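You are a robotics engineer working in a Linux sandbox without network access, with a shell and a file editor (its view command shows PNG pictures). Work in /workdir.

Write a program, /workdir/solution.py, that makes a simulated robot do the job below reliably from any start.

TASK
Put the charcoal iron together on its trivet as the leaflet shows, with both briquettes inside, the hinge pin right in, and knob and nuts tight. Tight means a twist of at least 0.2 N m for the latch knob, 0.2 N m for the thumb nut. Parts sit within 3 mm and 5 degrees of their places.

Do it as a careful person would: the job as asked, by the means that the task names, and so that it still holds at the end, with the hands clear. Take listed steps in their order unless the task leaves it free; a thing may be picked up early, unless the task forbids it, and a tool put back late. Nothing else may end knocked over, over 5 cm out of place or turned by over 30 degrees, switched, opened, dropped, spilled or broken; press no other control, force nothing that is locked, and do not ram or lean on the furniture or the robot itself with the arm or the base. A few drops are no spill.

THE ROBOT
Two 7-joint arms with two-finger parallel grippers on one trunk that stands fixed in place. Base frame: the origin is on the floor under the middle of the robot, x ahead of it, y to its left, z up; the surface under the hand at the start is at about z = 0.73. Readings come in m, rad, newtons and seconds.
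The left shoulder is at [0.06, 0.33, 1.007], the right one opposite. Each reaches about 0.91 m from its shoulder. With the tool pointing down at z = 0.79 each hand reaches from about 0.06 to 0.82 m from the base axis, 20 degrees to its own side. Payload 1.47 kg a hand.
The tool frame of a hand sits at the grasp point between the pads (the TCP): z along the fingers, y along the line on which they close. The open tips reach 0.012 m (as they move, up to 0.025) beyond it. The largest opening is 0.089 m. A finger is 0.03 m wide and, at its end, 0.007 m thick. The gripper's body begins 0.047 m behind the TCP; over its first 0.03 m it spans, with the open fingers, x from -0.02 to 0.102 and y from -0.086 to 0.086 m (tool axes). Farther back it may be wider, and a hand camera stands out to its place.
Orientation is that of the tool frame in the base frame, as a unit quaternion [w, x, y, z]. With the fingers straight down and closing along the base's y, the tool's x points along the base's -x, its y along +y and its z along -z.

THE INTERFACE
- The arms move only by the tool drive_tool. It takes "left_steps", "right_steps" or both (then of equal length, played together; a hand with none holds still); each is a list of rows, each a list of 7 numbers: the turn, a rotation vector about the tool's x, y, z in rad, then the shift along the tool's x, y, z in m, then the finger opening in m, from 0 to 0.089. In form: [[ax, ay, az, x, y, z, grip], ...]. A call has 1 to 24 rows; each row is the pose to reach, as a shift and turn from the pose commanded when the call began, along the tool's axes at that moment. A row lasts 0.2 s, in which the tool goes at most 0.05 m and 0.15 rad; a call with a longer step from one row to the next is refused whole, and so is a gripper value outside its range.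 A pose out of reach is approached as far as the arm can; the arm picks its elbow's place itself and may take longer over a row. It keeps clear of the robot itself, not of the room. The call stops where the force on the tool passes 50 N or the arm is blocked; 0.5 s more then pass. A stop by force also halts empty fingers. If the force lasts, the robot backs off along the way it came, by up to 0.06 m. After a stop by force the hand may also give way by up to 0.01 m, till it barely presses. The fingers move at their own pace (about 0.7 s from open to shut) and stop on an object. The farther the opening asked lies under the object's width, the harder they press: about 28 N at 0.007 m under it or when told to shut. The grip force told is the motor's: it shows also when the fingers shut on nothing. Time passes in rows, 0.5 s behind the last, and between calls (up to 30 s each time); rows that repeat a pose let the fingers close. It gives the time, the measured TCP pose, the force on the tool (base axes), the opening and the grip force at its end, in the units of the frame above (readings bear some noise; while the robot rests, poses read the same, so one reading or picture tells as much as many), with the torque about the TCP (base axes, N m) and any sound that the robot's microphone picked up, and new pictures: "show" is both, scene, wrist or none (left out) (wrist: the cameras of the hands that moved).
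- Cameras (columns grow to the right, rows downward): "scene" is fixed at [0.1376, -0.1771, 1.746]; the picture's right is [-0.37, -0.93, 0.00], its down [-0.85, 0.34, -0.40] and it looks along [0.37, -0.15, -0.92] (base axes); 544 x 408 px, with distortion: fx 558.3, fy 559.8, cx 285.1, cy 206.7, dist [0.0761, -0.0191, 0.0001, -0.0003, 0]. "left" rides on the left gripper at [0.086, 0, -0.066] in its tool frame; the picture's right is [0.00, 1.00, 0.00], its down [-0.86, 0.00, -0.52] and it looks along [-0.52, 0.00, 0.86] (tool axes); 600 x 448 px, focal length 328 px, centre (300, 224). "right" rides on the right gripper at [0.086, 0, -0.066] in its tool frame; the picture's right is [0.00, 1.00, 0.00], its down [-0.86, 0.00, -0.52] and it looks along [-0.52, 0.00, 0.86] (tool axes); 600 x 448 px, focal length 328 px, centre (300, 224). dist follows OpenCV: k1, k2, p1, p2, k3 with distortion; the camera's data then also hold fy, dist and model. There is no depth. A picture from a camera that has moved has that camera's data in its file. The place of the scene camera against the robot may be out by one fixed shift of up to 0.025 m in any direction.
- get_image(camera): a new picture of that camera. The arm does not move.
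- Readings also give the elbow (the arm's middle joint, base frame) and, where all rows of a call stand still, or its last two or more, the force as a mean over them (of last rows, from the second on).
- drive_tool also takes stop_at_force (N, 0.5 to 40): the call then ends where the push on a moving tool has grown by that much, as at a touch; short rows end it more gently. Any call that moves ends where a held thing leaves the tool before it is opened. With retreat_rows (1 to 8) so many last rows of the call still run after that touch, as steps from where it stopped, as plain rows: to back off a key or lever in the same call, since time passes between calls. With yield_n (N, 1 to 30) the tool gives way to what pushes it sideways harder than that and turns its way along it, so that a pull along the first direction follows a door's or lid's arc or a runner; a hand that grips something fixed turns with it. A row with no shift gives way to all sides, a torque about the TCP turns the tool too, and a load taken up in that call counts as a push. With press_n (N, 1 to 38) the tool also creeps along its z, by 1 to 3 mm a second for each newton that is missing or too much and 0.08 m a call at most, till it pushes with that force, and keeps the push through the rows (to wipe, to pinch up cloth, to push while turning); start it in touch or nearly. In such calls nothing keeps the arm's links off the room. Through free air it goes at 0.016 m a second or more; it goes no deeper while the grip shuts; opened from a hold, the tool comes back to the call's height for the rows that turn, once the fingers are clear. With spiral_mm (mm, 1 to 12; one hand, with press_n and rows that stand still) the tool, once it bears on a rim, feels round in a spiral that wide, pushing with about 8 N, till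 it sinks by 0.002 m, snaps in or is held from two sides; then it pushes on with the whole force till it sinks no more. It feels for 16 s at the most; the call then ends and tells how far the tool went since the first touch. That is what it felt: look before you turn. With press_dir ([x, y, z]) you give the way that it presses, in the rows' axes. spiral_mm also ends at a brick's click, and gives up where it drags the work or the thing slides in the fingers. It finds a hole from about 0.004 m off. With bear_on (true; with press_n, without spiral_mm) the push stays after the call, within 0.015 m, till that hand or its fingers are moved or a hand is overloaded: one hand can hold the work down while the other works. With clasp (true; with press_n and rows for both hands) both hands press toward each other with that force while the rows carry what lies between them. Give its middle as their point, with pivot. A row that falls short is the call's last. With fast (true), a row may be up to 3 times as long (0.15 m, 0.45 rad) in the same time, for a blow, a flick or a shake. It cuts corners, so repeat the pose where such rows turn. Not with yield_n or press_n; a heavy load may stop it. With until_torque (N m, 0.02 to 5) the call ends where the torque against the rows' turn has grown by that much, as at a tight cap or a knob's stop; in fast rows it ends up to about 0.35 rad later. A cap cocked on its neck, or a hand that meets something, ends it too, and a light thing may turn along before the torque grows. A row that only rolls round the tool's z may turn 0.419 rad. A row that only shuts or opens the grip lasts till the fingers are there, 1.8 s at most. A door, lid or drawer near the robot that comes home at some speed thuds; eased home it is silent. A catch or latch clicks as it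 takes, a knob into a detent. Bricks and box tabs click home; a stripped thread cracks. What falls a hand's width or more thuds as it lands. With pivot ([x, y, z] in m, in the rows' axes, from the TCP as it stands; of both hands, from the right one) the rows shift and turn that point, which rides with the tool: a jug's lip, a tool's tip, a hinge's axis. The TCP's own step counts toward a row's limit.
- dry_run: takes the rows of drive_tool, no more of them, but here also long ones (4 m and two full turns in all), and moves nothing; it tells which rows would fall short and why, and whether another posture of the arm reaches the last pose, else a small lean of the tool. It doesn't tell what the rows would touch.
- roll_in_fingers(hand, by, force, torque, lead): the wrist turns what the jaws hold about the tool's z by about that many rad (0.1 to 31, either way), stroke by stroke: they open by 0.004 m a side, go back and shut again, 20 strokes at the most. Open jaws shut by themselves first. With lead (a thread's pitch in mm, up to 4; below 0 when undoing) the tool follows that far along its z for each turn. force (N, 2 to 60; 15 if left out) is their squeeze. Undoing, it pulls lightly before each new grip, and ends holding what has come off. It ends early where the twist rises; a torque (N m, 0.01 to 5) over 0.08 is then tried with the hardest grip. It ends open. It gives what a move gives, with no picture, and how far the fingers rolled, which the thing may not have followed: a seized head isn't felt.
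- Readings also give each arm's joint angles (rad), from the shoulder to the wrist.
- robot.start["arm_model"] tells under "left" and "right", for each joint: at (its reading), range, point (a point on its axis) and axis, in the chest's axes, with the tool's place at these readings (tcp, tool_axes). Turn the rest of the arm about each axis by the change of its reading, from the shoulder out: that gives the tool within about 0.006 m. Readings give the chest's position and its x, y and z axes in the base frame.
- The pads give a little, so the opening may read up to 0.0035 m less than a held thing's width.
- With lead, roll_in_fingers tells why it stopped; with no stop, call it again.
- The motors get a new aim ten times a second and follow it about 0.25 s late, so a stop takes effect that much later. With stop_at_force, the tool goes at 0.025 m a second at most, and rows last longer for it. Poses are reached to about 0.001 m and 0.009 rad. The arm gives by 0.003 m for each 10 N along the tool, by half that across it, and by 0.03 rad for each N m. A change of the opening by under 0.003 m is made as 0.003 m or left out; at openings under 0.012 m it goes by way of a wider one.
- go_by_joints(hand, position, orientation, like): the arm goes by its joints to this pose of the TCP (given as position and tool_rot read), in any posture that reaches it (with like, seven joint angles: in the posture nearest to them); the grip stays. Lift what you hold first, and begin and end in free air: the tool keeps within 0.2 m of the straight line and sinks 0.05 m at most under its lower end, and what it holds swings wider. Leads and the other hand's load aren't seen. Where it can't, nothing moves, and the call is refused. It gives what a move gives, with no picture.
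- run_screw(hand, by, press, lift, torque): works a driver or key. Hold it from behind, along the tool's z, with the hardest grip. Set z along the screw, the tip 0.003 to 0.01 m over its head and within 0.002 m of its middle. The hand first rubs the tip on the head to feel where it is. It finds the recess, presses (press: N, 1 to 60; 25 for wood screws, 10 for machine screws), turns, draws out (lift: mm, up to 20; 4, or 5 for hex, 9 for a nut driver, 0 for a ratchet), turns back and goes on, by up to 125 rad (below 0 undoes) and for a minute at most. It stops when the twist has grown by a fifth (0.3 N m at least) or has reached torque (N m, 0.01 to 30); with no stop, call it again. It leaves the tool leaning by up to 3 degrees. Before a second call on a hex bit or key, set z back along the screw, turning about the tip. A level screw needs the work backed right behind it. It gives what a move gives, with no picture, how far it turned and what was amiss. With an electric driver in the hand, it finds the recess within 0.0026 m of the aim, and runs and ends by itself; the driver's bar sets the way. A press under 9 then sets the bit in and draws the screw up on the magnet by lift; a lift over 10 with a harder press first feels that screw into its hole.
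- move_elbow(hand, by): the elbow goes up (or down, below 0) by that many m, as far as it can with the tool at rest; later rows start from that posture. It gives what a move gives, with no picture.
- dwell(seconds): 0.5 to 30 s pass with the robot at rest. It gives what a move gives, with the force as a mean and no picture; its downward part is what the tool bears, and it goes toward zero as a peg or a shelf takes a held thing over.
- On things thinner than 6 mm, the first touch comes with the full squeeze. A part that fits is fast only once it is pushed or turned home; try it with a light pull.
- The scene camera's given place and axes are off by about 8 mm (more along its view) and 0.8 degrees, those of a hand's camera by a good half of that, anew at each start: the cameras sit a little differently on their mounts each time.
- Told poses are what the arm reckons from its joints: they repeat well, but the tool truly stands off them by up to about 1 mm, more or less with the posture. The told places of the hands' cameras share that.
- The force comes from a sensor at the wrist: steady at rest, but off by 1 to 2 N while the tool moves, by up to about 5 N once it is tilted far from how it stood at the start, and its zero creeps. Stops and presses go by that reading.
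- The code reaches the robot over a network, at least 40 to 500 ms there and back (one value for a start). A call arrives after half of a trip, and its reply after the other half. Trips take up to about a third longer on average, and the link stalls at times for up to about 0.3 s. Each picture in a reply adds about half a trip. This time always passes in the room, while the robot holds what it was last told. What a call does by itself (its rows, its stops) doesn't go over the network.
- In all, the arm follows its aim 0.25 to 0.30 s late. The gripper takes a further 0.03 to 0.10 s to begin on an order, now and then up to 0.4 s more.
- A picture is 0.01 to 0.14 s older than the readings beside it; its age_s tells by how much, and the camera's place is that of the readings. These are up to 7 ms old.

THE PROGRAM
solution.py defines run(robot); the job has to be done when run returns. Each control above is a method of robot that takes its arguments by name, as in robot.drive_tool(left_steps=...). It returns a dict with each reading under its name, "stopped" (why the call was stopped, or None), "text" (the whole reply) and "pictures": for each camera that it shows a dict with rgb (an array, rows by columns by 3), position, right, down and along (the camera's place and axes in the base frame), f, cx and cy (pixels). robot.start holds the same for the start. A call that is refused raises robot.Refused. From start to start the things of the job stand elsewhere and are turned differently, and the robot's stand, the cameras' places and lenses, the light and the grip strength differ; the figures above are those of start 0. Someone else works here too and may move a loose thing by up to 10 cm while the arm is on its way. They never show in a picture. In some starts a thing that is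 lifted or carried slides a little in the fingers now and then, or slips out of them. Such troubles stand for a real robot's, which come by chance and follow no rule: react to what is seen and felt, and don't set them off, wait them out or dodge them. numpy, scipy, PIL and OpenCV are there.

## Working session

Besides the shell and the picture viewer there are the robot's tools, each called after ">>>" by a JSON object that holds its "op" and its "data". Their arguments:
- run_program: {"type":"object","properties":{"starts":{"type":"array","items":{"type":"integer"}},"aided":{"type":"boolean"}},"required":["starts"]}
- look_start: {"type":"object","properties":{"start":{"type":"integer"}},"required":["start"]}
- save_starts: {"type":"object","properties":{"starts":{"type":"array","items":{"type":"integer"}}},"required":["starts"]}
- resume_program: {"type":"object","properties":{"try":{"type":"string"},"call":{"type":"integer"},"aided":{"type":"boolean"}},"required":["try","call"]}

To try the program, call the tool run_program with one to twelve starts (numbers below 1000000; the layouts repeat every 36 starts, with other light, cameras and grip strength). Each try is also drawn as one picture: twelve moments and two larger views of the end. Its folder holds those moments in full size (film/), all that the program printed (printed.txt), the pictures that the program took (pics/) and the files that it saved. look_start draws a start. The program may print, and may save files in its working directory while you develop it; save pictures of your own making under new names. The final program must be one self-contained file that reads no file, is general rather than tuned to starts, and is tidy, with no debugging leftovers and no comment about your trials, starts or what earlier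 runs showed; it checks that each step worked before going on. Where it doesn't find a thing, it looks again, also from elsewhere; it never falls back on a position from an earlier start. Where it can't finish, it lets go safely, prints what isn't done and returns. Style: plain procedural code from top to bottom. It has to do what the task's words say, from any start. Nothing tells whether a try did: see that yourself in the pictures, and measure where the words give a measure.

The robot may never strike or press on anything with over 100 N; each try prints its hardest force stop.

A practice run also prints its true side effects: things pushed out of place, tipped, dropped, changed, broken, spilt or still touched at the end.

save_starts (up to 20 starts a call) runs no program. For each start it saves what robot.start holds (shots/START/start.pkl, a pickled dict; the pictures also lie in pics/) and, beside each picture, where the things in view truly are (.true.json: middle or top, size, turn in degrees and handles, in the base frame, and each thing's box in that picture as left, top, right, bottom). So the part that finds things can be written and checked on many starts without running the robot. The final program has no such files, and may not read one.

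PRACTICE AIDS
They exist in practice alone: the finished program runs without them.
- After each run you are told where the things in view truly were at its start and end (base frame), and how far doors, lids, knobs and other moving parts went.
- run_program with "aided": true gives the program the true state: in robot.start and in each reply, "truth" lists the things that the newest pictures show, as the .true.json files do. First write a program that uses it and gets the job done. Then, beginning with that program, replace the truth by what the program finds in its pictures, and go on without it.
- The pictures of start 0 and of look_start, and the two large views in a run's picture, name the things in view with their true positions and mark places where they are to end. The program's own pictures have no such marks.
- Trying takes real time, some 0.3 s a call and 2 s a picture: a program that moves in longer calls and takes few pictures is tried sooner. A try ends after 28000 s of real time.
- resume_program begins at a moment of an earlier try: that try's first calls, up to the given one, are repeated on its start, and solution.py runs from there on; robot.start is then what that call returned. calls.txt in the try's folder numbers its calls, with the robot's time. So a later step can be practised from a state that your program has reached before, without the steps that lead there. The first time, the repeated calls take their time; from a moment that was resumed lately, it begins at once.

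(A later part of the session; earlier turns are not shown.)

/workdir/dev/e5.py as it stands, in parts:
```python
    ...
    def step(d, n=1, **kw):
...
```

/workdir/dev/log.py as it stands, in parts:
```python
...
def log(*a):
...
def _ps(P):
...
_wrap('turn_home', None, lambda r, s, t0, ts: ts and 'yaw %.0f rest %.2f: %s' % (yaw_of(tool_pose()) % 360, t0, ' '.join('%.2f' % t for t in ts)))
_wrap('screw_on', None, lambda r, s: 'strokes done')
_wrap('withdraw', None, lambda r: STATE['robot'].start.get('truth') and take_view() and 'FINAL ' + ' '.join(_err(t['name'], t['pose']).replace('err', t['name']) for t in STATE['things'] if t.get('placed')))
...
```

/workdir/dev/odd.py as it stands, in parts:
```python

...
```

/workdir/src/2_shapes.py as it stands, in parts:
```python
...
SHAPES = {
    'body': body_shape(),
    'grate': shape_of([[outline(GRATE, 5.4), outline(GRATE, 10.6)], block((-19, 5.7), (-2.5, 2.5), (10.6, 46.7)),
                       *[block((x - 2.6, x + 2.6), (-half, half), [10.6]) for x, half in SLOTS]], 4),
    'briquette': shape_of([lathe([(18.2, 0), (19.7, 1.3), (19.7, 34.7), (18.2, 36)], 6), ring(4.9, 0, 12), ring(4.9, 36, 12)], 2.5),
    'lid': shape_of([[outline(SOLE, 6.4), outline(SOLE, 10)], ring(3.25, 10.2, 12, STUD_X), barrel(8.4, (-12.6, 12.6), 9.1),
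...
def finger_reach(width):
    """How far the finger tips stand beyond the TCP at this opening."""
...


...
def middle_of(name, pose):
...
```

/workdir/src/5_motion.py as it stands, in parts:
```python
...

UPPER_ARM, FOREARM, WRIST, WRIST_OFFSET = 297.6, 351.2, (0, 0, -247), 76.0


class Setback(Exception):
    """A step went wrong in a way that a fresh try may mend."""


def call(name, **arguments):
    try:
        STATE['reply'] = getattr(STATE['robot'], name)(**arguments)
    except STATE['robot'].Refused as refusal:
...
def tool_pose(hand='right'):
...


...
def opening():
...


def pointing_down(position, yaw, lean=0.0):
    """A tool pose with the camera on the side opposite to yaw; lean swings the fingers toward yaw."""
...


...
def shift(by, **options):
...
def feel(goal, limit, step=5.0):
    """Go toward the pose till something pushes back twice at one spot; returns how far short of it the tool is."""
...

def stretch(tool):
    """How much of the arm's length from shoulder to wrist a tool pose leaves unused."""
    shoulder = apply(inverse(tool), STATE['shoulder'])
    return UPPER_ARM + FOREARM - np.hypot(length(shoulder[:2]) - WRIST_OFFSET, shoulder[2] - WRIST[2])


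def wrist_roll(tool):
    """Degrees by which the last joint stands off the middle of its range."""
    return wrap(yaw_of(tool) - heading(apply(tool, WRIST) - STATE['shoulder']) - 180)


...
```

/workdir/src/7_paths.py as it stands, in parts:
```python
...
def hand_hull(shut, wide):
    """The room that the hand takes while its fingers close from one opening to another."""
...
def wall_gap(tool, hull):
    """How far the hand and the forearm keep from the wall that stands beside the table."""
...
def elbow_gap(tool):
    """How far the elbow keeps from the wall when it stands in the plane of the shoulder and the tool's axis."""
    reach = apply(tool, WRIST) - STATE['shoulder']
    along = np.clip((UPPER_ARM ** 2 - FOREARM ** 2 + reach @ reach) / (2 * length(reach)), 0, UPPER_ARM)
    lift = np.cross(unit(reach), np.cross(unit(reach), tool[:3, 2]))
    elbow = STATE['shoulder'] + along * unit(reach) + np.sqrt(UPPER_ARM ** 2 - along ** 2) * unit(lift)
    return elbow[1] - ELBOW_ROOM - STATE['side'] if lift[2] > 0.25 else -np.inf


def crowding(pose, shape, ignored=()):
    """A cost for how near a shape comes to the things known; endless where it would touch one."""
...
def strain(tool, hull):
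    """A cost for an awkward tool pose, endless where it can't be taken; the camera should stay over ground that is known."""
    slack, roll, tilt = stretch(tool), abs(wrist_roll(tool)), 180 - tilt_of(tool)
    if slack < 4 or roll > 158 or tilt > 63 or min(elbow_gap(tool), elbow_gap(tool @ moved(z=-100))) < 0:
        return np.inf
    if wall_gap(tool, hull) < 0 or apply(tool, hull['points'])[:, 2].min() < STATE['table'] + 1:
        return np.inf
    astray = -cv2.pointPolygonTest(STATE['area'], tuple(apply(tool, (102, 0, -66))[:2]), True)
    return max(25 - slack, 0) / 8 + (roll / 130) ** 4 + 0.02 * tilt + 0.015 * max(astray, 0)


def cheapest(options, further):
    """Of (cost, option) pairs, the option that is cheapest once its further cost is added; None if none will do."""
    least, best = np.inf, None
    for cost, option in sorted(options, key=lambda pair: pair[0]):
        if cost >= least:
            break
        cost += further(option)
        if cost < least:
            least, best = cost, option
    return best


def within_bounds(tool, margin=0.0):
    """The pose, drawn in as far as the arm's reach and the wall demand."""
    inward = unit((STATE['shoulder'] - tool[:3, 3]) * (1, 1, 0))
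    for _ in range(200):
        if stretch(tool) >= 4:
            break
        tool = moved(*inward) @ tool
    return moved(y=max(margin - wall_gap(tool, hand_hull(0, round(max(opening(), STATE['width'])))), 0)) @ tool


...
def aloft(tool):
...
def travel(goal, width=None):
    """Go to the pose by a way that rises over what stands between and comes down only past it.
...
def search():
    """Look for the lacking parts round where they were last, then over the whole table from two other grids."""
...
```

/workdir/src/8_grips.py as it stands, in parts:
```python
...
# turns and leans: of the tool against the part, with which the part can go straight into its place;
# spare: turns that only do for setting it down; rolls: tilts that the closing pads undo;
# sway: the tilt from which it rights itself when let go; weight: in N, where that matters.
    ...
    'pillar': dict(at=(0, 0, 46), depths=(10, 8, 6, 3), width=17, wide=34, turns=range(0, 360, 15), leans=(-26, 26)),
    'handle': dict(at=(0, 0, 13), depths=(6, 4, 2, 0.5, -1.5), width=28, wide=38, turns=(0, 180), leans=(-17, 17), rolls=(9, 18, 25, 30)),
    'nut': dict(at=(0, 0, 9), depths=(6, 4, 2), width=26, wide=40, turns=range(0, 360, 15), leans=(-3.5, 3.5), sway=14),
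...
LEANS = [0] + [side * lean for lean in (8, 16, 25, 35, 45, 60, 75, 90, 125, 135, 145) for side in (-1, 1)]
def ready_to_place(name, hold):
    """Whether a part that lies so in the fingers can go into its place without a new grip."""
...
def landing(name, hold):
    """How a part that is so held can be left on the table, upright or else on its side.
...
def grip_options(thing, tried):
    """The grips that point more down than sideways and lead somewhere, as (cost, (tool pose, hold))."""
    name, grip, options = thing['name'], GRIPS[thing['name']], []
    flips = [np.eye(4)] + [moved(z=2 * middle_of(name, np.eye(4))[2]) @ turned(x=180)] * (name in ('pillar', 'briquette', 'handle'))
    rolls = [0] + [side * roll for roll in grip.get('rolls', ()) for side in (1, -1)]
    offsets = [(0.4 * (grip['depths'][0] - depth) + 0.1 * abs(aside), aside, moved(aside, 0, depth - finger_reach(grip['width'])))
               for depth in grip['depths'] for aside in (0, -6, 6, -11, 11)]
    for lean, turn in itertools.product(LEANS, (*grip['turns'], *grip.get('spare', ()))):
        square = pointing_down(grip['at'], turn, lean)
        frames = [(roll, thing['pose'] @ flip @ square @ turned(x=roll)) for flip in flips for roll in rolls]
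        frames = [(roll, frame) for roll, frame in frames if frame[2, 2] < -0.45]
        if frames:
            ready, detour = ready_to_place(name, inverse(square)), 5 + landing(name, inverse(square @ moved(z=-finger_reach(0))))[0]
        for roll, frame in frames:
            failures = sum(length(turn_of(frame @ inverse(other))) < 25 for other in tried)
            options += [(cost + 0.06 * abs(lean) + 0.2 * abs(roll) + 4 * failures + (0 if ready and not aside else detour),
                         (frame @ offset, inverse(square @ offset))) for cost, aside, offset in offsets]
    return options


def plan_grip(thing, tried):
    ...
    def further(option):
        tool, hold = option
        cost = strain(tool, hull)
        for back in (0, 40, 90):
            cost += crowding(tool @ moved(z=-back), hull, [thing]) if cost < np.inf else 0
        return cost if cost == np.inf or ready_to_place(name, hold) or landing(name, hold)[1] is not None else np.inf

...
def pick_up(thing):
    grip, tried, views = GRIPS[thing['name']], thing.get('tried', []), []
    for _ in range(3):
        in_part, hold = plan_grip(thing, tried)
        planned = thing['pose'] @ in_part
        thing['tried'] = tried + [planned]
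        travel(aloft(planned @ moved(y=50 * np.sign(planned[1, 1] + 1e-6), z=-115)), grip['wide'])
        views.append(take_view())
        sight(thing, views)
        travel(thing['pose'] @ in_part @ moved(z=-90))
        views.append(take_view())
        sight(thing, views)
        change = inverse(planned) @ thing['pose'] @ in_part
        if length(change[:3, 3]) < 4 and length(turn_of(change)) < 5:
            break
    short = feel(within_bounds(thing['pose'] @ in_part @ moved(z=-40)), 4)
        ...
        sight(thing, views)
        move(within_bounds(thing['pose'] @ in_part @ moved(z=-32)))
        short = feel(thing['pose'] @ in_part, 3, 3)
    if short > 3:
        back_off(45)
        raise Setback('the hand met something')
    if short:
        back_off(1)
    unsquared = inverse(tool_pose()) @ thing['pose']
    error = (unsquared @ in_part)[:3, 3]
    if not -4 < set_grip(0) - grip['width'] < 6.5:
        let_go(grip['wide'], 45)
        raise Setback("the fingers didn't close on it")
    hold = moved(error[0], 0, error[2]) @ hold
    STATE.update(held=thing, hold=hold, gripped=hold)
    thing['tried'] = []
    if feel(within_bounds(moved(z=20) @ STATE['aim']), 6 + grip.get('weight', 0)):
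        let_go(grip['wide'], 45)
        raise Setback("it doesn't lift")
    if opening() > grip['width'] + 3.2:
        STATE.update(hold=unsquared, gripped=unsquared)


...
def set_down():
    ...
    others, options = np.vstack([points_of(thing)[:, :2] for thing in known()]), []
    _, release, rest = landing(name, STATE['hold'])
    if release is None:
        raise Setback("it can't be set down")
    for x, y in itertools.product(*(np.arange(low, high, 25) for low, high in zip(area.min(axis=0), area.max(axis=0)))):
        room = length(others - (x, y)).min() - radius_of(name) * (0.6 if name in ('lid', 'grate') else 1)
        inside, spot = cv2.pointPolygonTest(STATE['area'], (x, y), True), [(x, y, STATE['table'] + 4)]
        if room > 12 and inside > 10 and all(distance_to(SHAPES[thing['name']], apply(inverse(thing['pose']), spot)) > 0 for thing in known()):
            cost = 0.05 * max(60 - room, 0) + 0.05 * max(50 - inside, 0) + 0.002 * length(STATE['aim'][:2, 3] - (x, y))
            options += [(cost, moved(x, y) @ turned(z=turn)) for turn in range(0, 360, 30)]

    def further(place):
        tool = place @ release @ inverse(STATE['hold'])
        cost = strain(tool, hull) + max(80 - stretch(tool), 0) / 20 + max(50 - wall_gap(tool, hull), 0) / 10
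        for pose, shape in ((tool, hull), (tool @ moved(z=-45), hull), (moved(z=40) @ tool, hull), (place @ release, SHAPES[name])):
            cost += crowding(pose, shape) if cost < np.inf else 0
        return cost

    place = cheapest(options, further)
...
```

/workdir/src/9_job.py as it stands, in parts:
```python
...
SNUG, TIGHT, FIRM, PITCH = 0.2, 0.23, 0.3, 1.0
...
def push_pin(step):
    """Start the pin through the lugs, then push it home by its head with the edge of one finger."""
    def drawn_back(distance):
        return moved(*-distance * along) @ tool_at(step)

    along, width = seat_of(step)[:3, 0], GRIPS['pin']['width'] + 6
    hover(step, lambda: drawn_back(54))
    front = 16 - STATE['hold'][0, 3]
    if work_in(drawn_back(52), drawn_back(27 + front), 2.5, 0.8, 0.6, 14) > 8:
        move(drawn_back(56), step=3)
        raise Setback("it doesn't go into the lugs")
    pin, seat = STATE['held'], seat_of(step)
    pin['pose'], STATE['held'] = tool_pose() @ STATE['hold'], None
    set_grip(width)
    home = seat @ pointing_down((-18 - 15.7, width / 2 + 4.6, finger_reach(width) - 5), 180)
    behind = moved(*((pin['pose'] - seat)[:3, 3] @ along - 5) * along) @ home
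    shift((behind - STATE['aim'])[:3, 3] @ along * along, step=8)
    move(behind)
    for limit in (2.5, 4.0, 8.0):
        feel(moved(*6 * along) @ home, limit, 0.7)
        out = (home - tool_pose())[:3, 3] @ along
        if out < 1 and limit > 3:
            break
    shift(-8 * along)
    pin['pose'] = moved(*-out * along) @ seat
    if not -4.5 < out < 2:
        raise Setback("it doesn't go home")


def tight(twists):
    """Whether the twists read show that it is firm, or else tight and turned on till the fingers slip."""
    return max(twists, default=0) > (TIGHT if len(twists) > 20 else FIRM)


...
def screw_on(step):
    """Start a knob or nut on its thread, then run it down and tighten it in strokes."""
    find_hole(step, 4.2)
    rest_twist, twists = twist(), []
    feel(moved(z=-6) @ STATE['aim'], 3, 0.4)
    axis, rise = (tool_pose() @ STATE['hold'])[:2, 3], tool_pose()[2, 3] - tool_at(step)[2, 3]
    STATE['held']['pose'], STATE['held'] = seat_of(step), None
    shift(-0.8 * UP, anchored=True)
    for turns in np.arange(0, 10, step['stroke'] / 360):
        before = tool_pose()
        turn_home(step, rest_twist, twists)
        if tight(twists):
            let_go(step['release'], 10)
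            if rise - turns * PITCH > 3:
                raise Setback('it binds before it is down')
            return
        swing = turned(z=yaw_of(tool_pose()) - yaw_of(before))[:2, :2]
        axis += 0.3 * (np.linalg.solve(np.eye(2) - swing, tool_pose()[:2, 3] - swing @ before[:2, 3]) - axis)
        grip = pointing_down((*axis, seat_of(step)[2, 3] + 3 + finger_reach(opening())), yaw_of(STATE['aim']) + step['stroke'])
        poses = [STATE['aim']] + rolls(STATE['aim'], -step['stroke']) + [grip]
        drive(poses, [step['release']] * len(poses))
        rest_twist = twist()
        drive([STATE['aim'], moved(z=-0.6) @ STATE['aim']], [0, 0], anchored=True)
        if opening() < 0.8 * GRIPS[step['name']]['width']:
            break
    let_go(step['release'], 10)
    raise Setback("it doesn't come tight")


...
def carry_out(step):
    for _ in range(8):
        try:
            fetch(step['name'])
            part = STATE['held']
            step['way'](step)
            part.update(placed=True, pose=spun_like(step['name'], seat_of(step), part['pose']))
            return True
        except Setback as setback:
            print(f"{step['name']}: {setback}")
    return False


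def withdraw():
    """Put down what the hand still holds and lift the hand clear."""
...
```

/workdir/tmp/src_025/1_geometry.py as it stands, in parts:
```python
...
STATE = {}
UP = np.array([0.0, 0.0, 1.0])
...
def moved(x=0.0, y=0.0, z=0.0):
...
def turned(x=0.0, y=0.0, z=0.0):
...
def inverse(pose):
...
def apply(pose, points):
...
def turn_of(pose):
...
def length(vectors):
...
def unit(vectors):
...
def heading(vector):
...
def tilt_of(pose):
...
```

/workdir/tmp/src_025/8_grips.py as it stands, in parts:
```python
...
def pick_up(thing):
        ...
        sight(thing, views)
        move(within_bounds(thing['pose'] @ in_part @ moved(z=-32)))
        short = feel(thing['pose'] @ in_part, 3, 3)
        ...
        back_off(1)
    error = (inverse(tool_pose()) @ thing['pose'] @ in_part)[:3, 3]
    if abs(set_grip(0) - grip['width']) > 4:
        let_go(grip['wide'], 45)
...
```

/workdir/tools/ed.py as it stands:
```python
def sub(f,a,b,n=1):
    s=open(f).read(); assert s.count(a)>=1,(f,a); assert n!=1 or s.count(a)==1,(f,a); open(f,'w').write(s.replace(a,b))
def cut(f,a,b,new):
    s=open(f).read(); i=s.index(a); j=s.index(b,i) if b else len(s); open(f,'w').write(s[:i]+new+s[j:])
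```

>>> {"op": "run_program", "data": {"starts": [1]}}

```text
start 1: the program ran to its end; ended at 102 s after 36 calls; force stops 0; side effects: pressed on door wall near with the arm or base; picture: runs/030_start1/film.png
truly, at the start (base frame, m): fire grate middle [0.632, -0.019, 0.754], turned -88.0 degrees; charcoal briquette middle [0.366, 0.024, 0.748], turned -61.0 degrees; charcoal briquette middle [0.377, -0.105, 0.748], turned -122.0 degrees; iron lid middle [0.665, -0.227, 0.783], turned -95.0 degrees; hinge pin middle [0.537, -0.52, 0.746], turned -90.0 degrees; handle pillar middle [0.361, -0.348, 0.758], turned 164.0 degrees; handle pillar middle [0.362, -0.204, 0.758], turned -101.0 degrees; wooden handle middle [0.545, -0.583, 0.743], turned -2.0 degrees; latch knob middle [0.504, -0.434, 0.753], turned -62.0 degrees; thumb nut middle [0.63, -0.399, 0.737], turned 112.0 degrees; thumb nut middle [0.726, -0.409, 0.737], turned 62.0 degrees; charcoal iron body middle [0.51, -0.243, 0.791], turned -90.0 degrees; pressure screw middle [0.555, 0.115, 0.767], turned -90.0 degrees; wing nut middle [0.485, 0.145, 0.749], turned -90.0 degrees; crank middle [0.372, 0.18, 0.741], turned 0.0 degrees
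truly, at the end (base frame, m): fire grate middle [0.632, -0.019, 0.754], turned -88.0 degrees; charcoal briquette middle [0.366, 0.024, 0.748], turned -61.0 degrees; charcoal briquette middle [0.377, -0.105, 0.748], turned -122.0 degrees; iron lid middle [0.665, -0.227, 0.783], turned -95.0 degrees; hinge pin middle [0.537, -0.52, 0.746], turned -90.0 degrees; handle pillar middle [0.361, -0.348, 0.758], turned 164.0 degrees; handle pillar middle [0.362, -0.204, 0.758], turned -101.0 degrees; wooden handle middle [0.545, -0.583, 0.743], turned -2.0 degrees; latch knob middle [0.504, -0.434, 0.753], turned -62.0 degrees; thumb nut middle [0.63, -0.399, 0.737], turned 112.0 degrees; thumb nut middle [0.726, -0.409, 0.737], turned 62.0 degrees; charcoal iron body middle [0.51, -0.243, 0.791], turned -90.0 degrees; wing nut middle [0.485, 0.23, 0.749], turned -90.0 degrees; crank middle [0.372, 0.18, 0.741], turned 0.0 degrees; thick washer middle [0.565, 0.245, 0.749], turned -90.0 degrees; wing nut middle [0.485, 0.145, 0.749], turned -90.0 degrees
(280, -330, 180, 0) err 0 sw -87 ely -284 pred -349 d 226 [-0.1, -0.9, 0.4, 3.0, 0.3, 1.1, -0.1]
   near err 1 sw -58 ely -272 pred -330 d 220 [-0.2, -0.8, 0.3, 3.0, 0.3, 0.9, -0.2]
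   down err 0 sw -32 ely -298 pred -330 d 220 [-0.2, -0.4, 0.3, 3.1, 0.3, 0.4, -0.2]
(250, -330, 180, 0) err 1 sw -99 ely -289 pred -361 d 196 [-0.1, -1.1, 0.4, 3.0, 0.4, 1.2, -0.0]
   near err 1 sw -61 ely -269 pred -330 d 190 [-0.2, -1.0, 0.3, 3.1, 0.3, 1.1, -0.2]
250 -330 stopped in row 2 (right hand): the arm was blocked (forearm on something outside); the commanded pose is now the measured one
(250, -400, 140, 0) err 1 sw 11 ely -314 pred -318 d 224 [-0.1, -0.8, -0.0, 3.0, -0.0, 1.0, 0.6]
   near err 0 sw 31 ely -290 pred -297 d 202 [-0.2, -0.9, -0.1, 3.1, -0.1, 1.0, 0.5]
   down err 0 sw 61 ely -357 pred -333 d 202 [-0.0, -0.5, -0.6, 3.2, -0.6, 0.5, 0.7]
(250, -250, 230, 0) err 1 sw 40 ely -498 pred -407 d 189 [0.8, -1.1, -0.2, 3.1, -0.1, 1.2, -0.1]
   near err 0 sw 62 ely -462 pred -365 d 206 [0.6, -0.9, -0.3, 3.1, -0.3, 1.0, -0.3]
   down err 0 sw 44 ely -401 pred -325 d 206 [0.6, -0.5, -0.4, 3.2, -0.5, 0.4, -0.2]
(225, -330, 180, 0) err 0 sw 48 ely -449 pred -374 d 172 [0.4, -1.2, -0.2, 3.1, -0.2, 1.3, 0.4]
   near err 1 sw 95 ely -426 pred -330 d 165 [0.3, -1.3, -0.4, 3.2, -0.4, 1.3, 0.3]
225 -330 stopped in row 2 (right hand): the arm was blocked; the commanded pose is now the measured one
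280 -400 stopped in row 2 (right hand): the arm was blocked (forearm on something outside); the commanded pose is now the measured one
280 -330 stopped in row 2 (right hand): the arm was blocked; the commanded pose is now the measured one
280 -330 stopped in row 5 (right hand): the arm was blocked; the commanded pose is now the measured one
280 -330 stopped in row 11 (right hand): the arm was blocked (forearm on something outside); the commanded pose is now the measured one
```

```bash
cd /workdir
python3 - <<'E'
exec(open('tools/ed.py').read())
f='src/5_motion.py'
cut(f,"def stretch(tool):","def wrist_roll",'''def reach_of(tool):
    """The way from the shoulder to the arm's last bend, which lies behind the hand and off its axis."""
    toward = unit(apply(inverse(tool), STATE['shoulder']) * (1, 1, 0))
    return apply(tool, WRIST + WRIST_OFFSET * toward) - STATE['shoulder']


''')
sub(f,"UPPER_ARM, FOREARM, WRIST, WRIST_OFFSET = 297.6, 351.2, (0, 0, -247), 76.0","UPPER_ARM, FOREARM, WRIST, WRIST_OFFSET = 297.6, 351.2, (0, 0, -247), 76.0\nLEAST_REACH, MOST_REACH = 160.0, 645.0")
f='src/7_paths.py'
cut(f,"    reach = apply(tool, WRIST) - STATE['shoulder']\n    along","    lift = ","""    reach = reach_of(tool)
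    along = np.clip((UPPER_ARM ** 2 - FOREARM ** 2 + reach @ reach) / (2 * length(reach)), -UPPER_ARM, UPPER_ARM)
""")
cut(f,"    slack, roll, tilt = stretch","def cheapest",'''    reach, roll, tilt, elbow = length(reach_of(tool)), abs(wrist_roll(tool)), 180 - tilt_of(tool), elbow_gap(tool)
    if not LEAST_REACH < reach < MOST_REACH or roll > 158 or tilt > 63 or elbow < 0:
        return np.inf
    if wall_gap(tool, hull) < 0 or apply(tool, hull['points'])[:, 2].min() < STATE['table'] + 1:
        return np.inf
    astray = -cv2.pointPolygonTest(STATE['area'], tuple(apply(tool, (102, 0, -66))[:2]), True)
    nearly = np.maximum([(reach - MOST_REACH + 21) / 8, (LEAST_REACH + 40 - reach) / 20, (40 - elbow) / 20, 0.015 * astray], 0)
    return nearly.sum() + (roll / 130) ** 4 + 0.02 * tilt


''')
sub(f,'''"""The pose, drawn in as far as the arm's reach and the wall demand."""''','''"""The pose, shifted as far as the arm's reach and the wall demand."""''')
sub(f,"""        if stretch(tool) >= 4:
            break
        tool = moved(*inward) @ tool
""","""        reach = length(reach_of(tool))
        if LEAST_REACH <= reach <= MOST_REACH:
            break
        tool = moved(*inward * np.sign(reach - LEAST_REACH)) @ tool
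""")
f='src/8_grips.py'
sub(f,"rolls: tilts that the closing pads undo;","rolls: sideways tilts that the closing pads undo; skews: those that stay;")
sub(f,"rolls=(9, 18, 25, 30)","rolls=(9,),\n                   skews=(17, 24, 30)")
cut(f,"    rolls = [0] +","    return options",'''    rolls = [(0, 0)] + [(side * roll, 0) for roll in grip.get('rolls', ()) for side in (1, -1)]
    rolls += [(0, side * skew) for skew in grip.get('skews', ()) for side in (1, -1)]
    offsets = [(0.4 * (grip['depths'][0] - depth) + 0.1 * abs(aside), aside, moved(aside, 0, depth - finger_reach(grip['width'])))
               for depth in grip['depths'] for aside in (0, -6, 6, -11, 11)]
    for lean, turn, (roll, skew) in itertools.product(LEANS, (*grip['turns'], *grip.get('spare', ())), rolls):
        held = pointing_down(grip['at'], turn, lean) @ turned(x=skew)
        for frame in [thing['pose'] @ flip @ held @ turned(x=roll) for flip in flips]:
            if frame[2, 2] < -0.45:
                ready, detour = ready_to_place(name, inverse(held)), 5 + landing(name, inverse(held @ moved(z=-finger_reach(0))))[0]
                failures = sum(length(turn_of(frame @ inverse(other))) < 25 for other in tried)
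                options += [(cost + 0.06 * abs(lean) + 0.2 * abs(roll + skew) + 4 * failures + (0 if ready and not aside else detour),
                             (frame @ offset, inverse(held @ offset))) for cost, aside, offset in offsets]
''')
sub(f,"""        cost = strain(tool, hull)
        for back in (0, 40, 90):""","""        cost = (strain(tool, hull) + strain(tool @ moved(z=-90), hull)) / 2
        for back in (0, 40, 90):""")
sub(f,"""        travel(aloft(planned @ moved(y=50 * np.sign(planned[1, 1] + 1e-6), z=-115)), grip['wide'])
""","""        lookouts = [aloft(planned @ moved(y=side * np.sign(planned[1, 1] + 1e-6), z=-115)) for side in (50, -50)]
        travel(min(lookouts, key=lambda pose: round(strain(pose, hand_hull(0, grip['wide'])) / 2, 0)), grip['wide'])
""")
sub(f,"""    unsquared = inverse(tool_pose()) @ thing['pose']
    error = (unsquared @ in_part)[:3, 3]
""","""    error = (inverse(tool_pose()) @ thing['pose'] @ in_part)[:3, 3]
""")
sub(f,"""    if opening() > grip['width'] + 3.2:
        STATE.update(hold=unsquared, gripped=unsquared)
""","")
sub(f,"""        cost = strain(tool, hull) + max(80 - stretch(tool), 0) / 20 + max(50 - wall_gap(tool, hull), 0) / 10
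        for pose, shape in ((tool, hull), (tool @ moved(z=-45), hull), (moved(z=40) @ tool, hull), (place @ release, SHAPES[name])):
            cost += crowding(pose, shape) if cost < np.inf else 0
        return cost
""","""        regrip = pointing_down(middle_of(name, place @ rest) + 42 * UP, heading((place @ rest)[:3, 2]), -45) if tilt_of(rest) > 45 else tool
        cost = (strain(tool, hull) + strain(regrip, hull) + strain(regrip @ moved(z=-90), hull)) / 3 + max(50 - wall_gap(tool, hull), 0) / 10
        for pose in (tool, tool @ moved(z=-45), moved(z=40) @ tool, moved(z=-20) @ regrip):
            cost += crowding(pose, hull) if cost < np.inf else 0
        return cost + crowding(place @ release, SHAPES[name]) if cost < np.inf else cost
""")
sub(f,"0.002 * length(STATE['aim'][:2, 3] - (x, y))\n","0.002 * length(STATE['aim'][:2, 3] - (x, y))\n            cost += 0.02 * max(abs(length(STATE['shoulder'][:2] - (x, y)) - 470) - 110, 0)\n")
E
grep -n "stretch" src/*.py dev/log.py tools/*.py
python3 - <<'E'
import re,glob
for f in sorted(glob.glob('/workdir/runs/02[79]*/moves.txt')):
    L=[(int(m.group(2))-999,int(m.group(1)),l.split()[0],l.split('[')[1][:20]) for l in open(f) if 'survey' in l and (m:=re.search(r' el(-?\d+)/(\d+)',l)) and int(m.group(2))>450]
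    print(f.split('/')[3],sorted(L)[0])
E
```

```text
027_start1 (-343, -3, '7', ' 599.9 -459.3  969.8')
027_start9 (-381, 21, '13', ' 359.3 -290.2  969.9')
029_start1 (-343, -3, '7', ' 600.4 -459.8  969.7')
029_start4 (-353, -8, '13', ' 359.5 -289.9  969.5')
029_start6 (-348, -13, '13', ' 359.9 -290.1  969.4')
029_start8 (-400, 40, '13', ' 359.6 -289.5  969.7')
```

```bash
cd /workdir && python3 - <<'E'
exec(open('tools/ed.py').read())
f='src/8_grips.py'
sub(f,"""        regrip = pointing_down(middle_of(name, place @ rest) + 42 * UP, heading((place @ rest)[:3, 2]), -45) if tilt_of(rest) > 45 else tool
""","""        righting = pointing_down(middle_of(name, place @ rest) + 10 * UP, heading((place @ rest)[:3, 2]), -45) @ moved(z=-22)
        regrip = righting if tilt_of(rest) > 45 else tool
""")
sub(f,"moved(z=40) @ tool, moved(z=-20) @ regrip):","moved(z=40) @ tool, regrip):")
E
export OMP_NUM_THREADS=1 OPENBLAS_NUM_THREADS=1; (python3 tools/plans.py 0 1 2 3 4 5 > tmp/o1 2>&1 & python3 tools/plans.py 6 7 8 9 10 11 > tmp/o2 2>&1; wait); cat tmp/o1 tmp/o2
```

```text
0 5s gra y160, bri y181, bri y198, lid y267, pin y180 d-2, kno y261 L8 T8 IND, pil y166, pil y205 L-8 T8, han y111, nut y93, nut y65
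1 6s gra y272, bri y208, bri y149, lid y265, pin y180 d-2, kno y120, pil y180, pil y195, han y178 T30 d-8 IND wall4, nut y166, nut y267
2 5s gra y262, bri y211, bri y201, lid y256, pin y180 d-2, kno y205, pil y211, pil y256, han y101, nut y253, nut y121
3 6s gra y265, bri y201, bri y260, lid y269, pin y180 d-2, kno y161 d-2, pil y192, pil y252, han y34, nut y161, nut y149 d-2
4 15s gra y179, bri y128, bri y151, lid y83, pin y180 d-2, kno y242 L16 T9 IND wall2, pil y282, pil y168, han y112, nut y88 L8 T8 IND c1.8, nut y168
5 6s gra y169 L-8 T8, bri y195, bri y148, lid y95, pin y180 d-2, kno y158 d-2, pil y226, pil y176, han y261, nut y222 d-2, nut y164 d-2
6 8s gra y270, bri y225, bri y208, lid y96, pin y180 d-2, kno y157 d-2, pil y198, pil y146, han y256, nut y165, nut y91 L45 T8 d-4 IND c1.9
7 7s gra y92, bri y187, bri y168, lid y256, pin y180 d-2 IND, kno y265 d-2, pil y197 L-8 T8, pil y206 L8 T8 wall6, han y128, nut y150 d-2, nut y170
8 5s gra y172, bri y210, bri y163, lid y94, pin y180 d-2, kno y198, pil y152, pil y184, han y215 L8 T8 wall3, nut y45 T15 d-4 c3.3, nut y152
9 6s gra y293, bri y204, bri y156, lid y266, pin y180 d-2, kno y219 IND wall0, pil y182, pil y152, han y246, nut y104 d-2, nut y92
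10 5s gra y207, bri y245, bri y184, lid y267, pin y180 d-2, kno y196, pil y109, pil y130, han y128 L8 T8, nut y163, nut y177
11 4s gra y263, bri y202, bri y165, lid y254, pin y180 d-2, kno y212, pil y162, pil y238 L8 T8 wall2, han y85, nut y234 T11 d-4, nut y256 d-2
```

```bash
cd /workdir && grep -h "turn_home" runs/024_start0/trace.txt runs/027_start*/trace.txt | cut -c1-230; for f in runs/025_start*/moves.txt; do grep -m1 "set_grip" $f | sed 's/.* w[0-9.]* \([0-9.]*\).*/\1/' | tr '\n' ' '; done; sed -n '/==== 9/,/==== 10/p' runs/027_start9/trace.txt | cut -c1-170
```

```text
 302   723 turn_home -> yaw 48 rest -0.03: 0.20 0.13 0.10 0.02
 309   738 turn_home -> yaw 90 rest -0.01: 0.20 0.13 0.10 0.02 0.03 0.06 0.20 0.33
 318   588 turn_home -> yaw 50 rest -0.01: 0.23 0.17 0.20 0.08
 332   607 turn_home -> yaw 60 rest -0.02: 0.23 0.17 0.20 0.08 0.28 0.26 0.24 0.20 0.20 0.14 0.12 0.06 0.16 0.26 0.31
 533   990 turn_home -> yaw 215 rest -0.02: 0.16 0.28 0.29 0.32
 625  1158 turn_home -> yaw 175 rest -0.02: 0.17 0.29 0.09 0.25 0.19 0.12 0.08 0.01 0.11 0.21 0.32
27.2 27.7 25.4 27.6 27.8 27.8 27.4 27.5 28.3 27.3 27.5 24.6  451   836 carry_out ==== 9 nut
 451   836 plan_grip -> nut tool [ 555.  -479.1  766.1] y109.4 t0.0 hold [ 0.  -0.  29.9] lean 0.0 side 0.0
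 453   841 sight -> [ 554.5 -479.1  736.9] y4.1 t0.0 s1.38 err [-0.5 -0.1 -1.1] dy0.1 truetilt 0
 455   844 sight -> [ 554.6 -479.1  737.1] y4.4 t0.0 s1.34 err [-0.4 -0.1 -0.9] dy0.4 truetilt 0
 457   848 sight -> [ 554.7 -479.2  737.1] y4.7 t0.0 s1.09 err [-0.3 -0.2 -0.9] dy-0.3 truetilt 0
 461   855 pick_up -> w26.0 hold [ 0.1 -0.  29.7] lean 0.0 side 0.0
 462   856 measure_hold -> [ 0.2 -0.  30. ] lean 0.6 side -0.0 s0.97 err [-0.3 -0.3 -0.9] dy-0.3 truetilt 0
 467   866 measure_hold -> [ 0.1  0.  30.2] lean 1.1 side 0.0 s0.77 err [ 0.2 -0.4 -0.9] dy0.3 truetilt 1
 467   866 sight_iron -> lid [ 511.3 -206.2  811.8] y-90.4 t0.0 s0.47 err [-0.3 -0.7 -1.3] dy-0.4 truetilt 0
 469   870 sight_iron -> lid [ 511.5 -206.2  811.8] y-90.4 t0.0 s0.48 err [-0.2 -0.7 -1.2] dy-0.4 truetilt 0
 469   870 measure_hold -> [ 0.1  0.1 30.6] lean 2.8 side 0.0 s0.80 err [ 0.3 -1.2 -1.9] dy-0.1 truetilt 1
 471   875 work_in -> short 0.0 calls 2 moved [-0.1  0.2 -6.9]
 473   879 feel -> 3.3 F [-0.2 -0.2  0. ]
 530   986    slow tool 224.0 twist 0.14 w25.5 178.0
 531   987    slow tool 221.1 twist 0.26 w25.5 178.0
 532   989    slow tool 218.4 twist 0.27 w26.0 176.0
 533   990    slow tool 215.4 twist 0.30 w26.0 175.0
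 533   990 turn_home -> yaw 215 rest -0.02: 0.16 0.28 0.29 0.32
 533   990 let_go F [-0.6  0.  -3.3] T 0.3
 535   993 carry_out ==== 10 nut
```

```bash
cd /workdir && python3 - <<'E'
exec(open('tools/ed.py').read())
sub('src/5_motion.py','''    """A step went wrong in a way that a fresh try may mend."""
''','''    """A step went wrong in a way that a fresh try may mend."""


class Impasse(Exception):
    """A step went wrong for good."""
''')
f='src/9_job.py'
cut(f,"    for limit in (2.5, 4.0, 8.0):","def tight",'''    for limit in (2.5, 4.0, 8.0, 8.0, 12.0):
        feel(moved(*6 * along) @ home, limit, 0.7)
        out = (home - tool_pose())[:3, 3] @ along
        if out < 1 and limit > 3 or out < 2 and limit > 4:
            break
    shift(-8 * along)
    pin['pose'] = moved(*-out * along) @ seat
    if not -4.5 < out < 2.5:
        raise Impasse("the pin doesn't go home")


''')
sub(f,"""raise Setback('it binds before it is down')""","""raise Impasse(f"the {step['name']} binds before it is down")""")
sub(f,"""    except Setback as setback:
        print(setback)
    withdraw()""","""    except (Setback, Impasse) as trouble:
        print(trouble)
    withdraw()""")
sub(f,"""            if rise - turns * PITCH > 3:""","""            STATE['short'] = rise - turns * PITCH
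            if rise - turns * PITCH > 3:""")
sub('dev/log.py',"lambda r, s: 'strokes done')","lambda r, s: 'strokes done, short %.1f' % STATE['short'])")
E
cat > dev/drop.py <<'E'

import random
_R = random.Random(os.getpid() + int(time.time()))
_drive, _pick = drive, pick_up
_D = dict(at=None, done=set())
def pick_up(thing):
    _pick(thing)
    _D['at'] = None
    if id(thing) not in _D['done'] and _R.random() < globals().get('DROP', {}).get(thing['name'], 0.4):
        _D['at'] = STATE['reply']['time'] + _R.uniform(1.0, 6.0)
    _D['done'].add(id(thing))
def drive(poses, widths=None, anchored=False, **options):
    if STATE['held'] and _D['at'] is not None and not options and len(poses) > 2:
        k = max(int((_D['at'] - STATE['reply']['time']) / 0.2), 0)
        if k < len(poses):
            _D['at'] = None
            w = opening() + 5
            poses = poses[:k + 3]
            _drive(poses, [0] * k + [w] * (len(poses) - k))
            log('DROP', STATE['held']['name'], _ps(tool_pose() @ STATE['hold']))
            _drive([STATE['aim']] * 3, [0] * 3)
            log('DROP FAILED'); raise Setback('drop failed')
    return _drive(poses, widths, anchored, **options)
E
python3 tools/build.py log drop
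```

```text
(no output)
```

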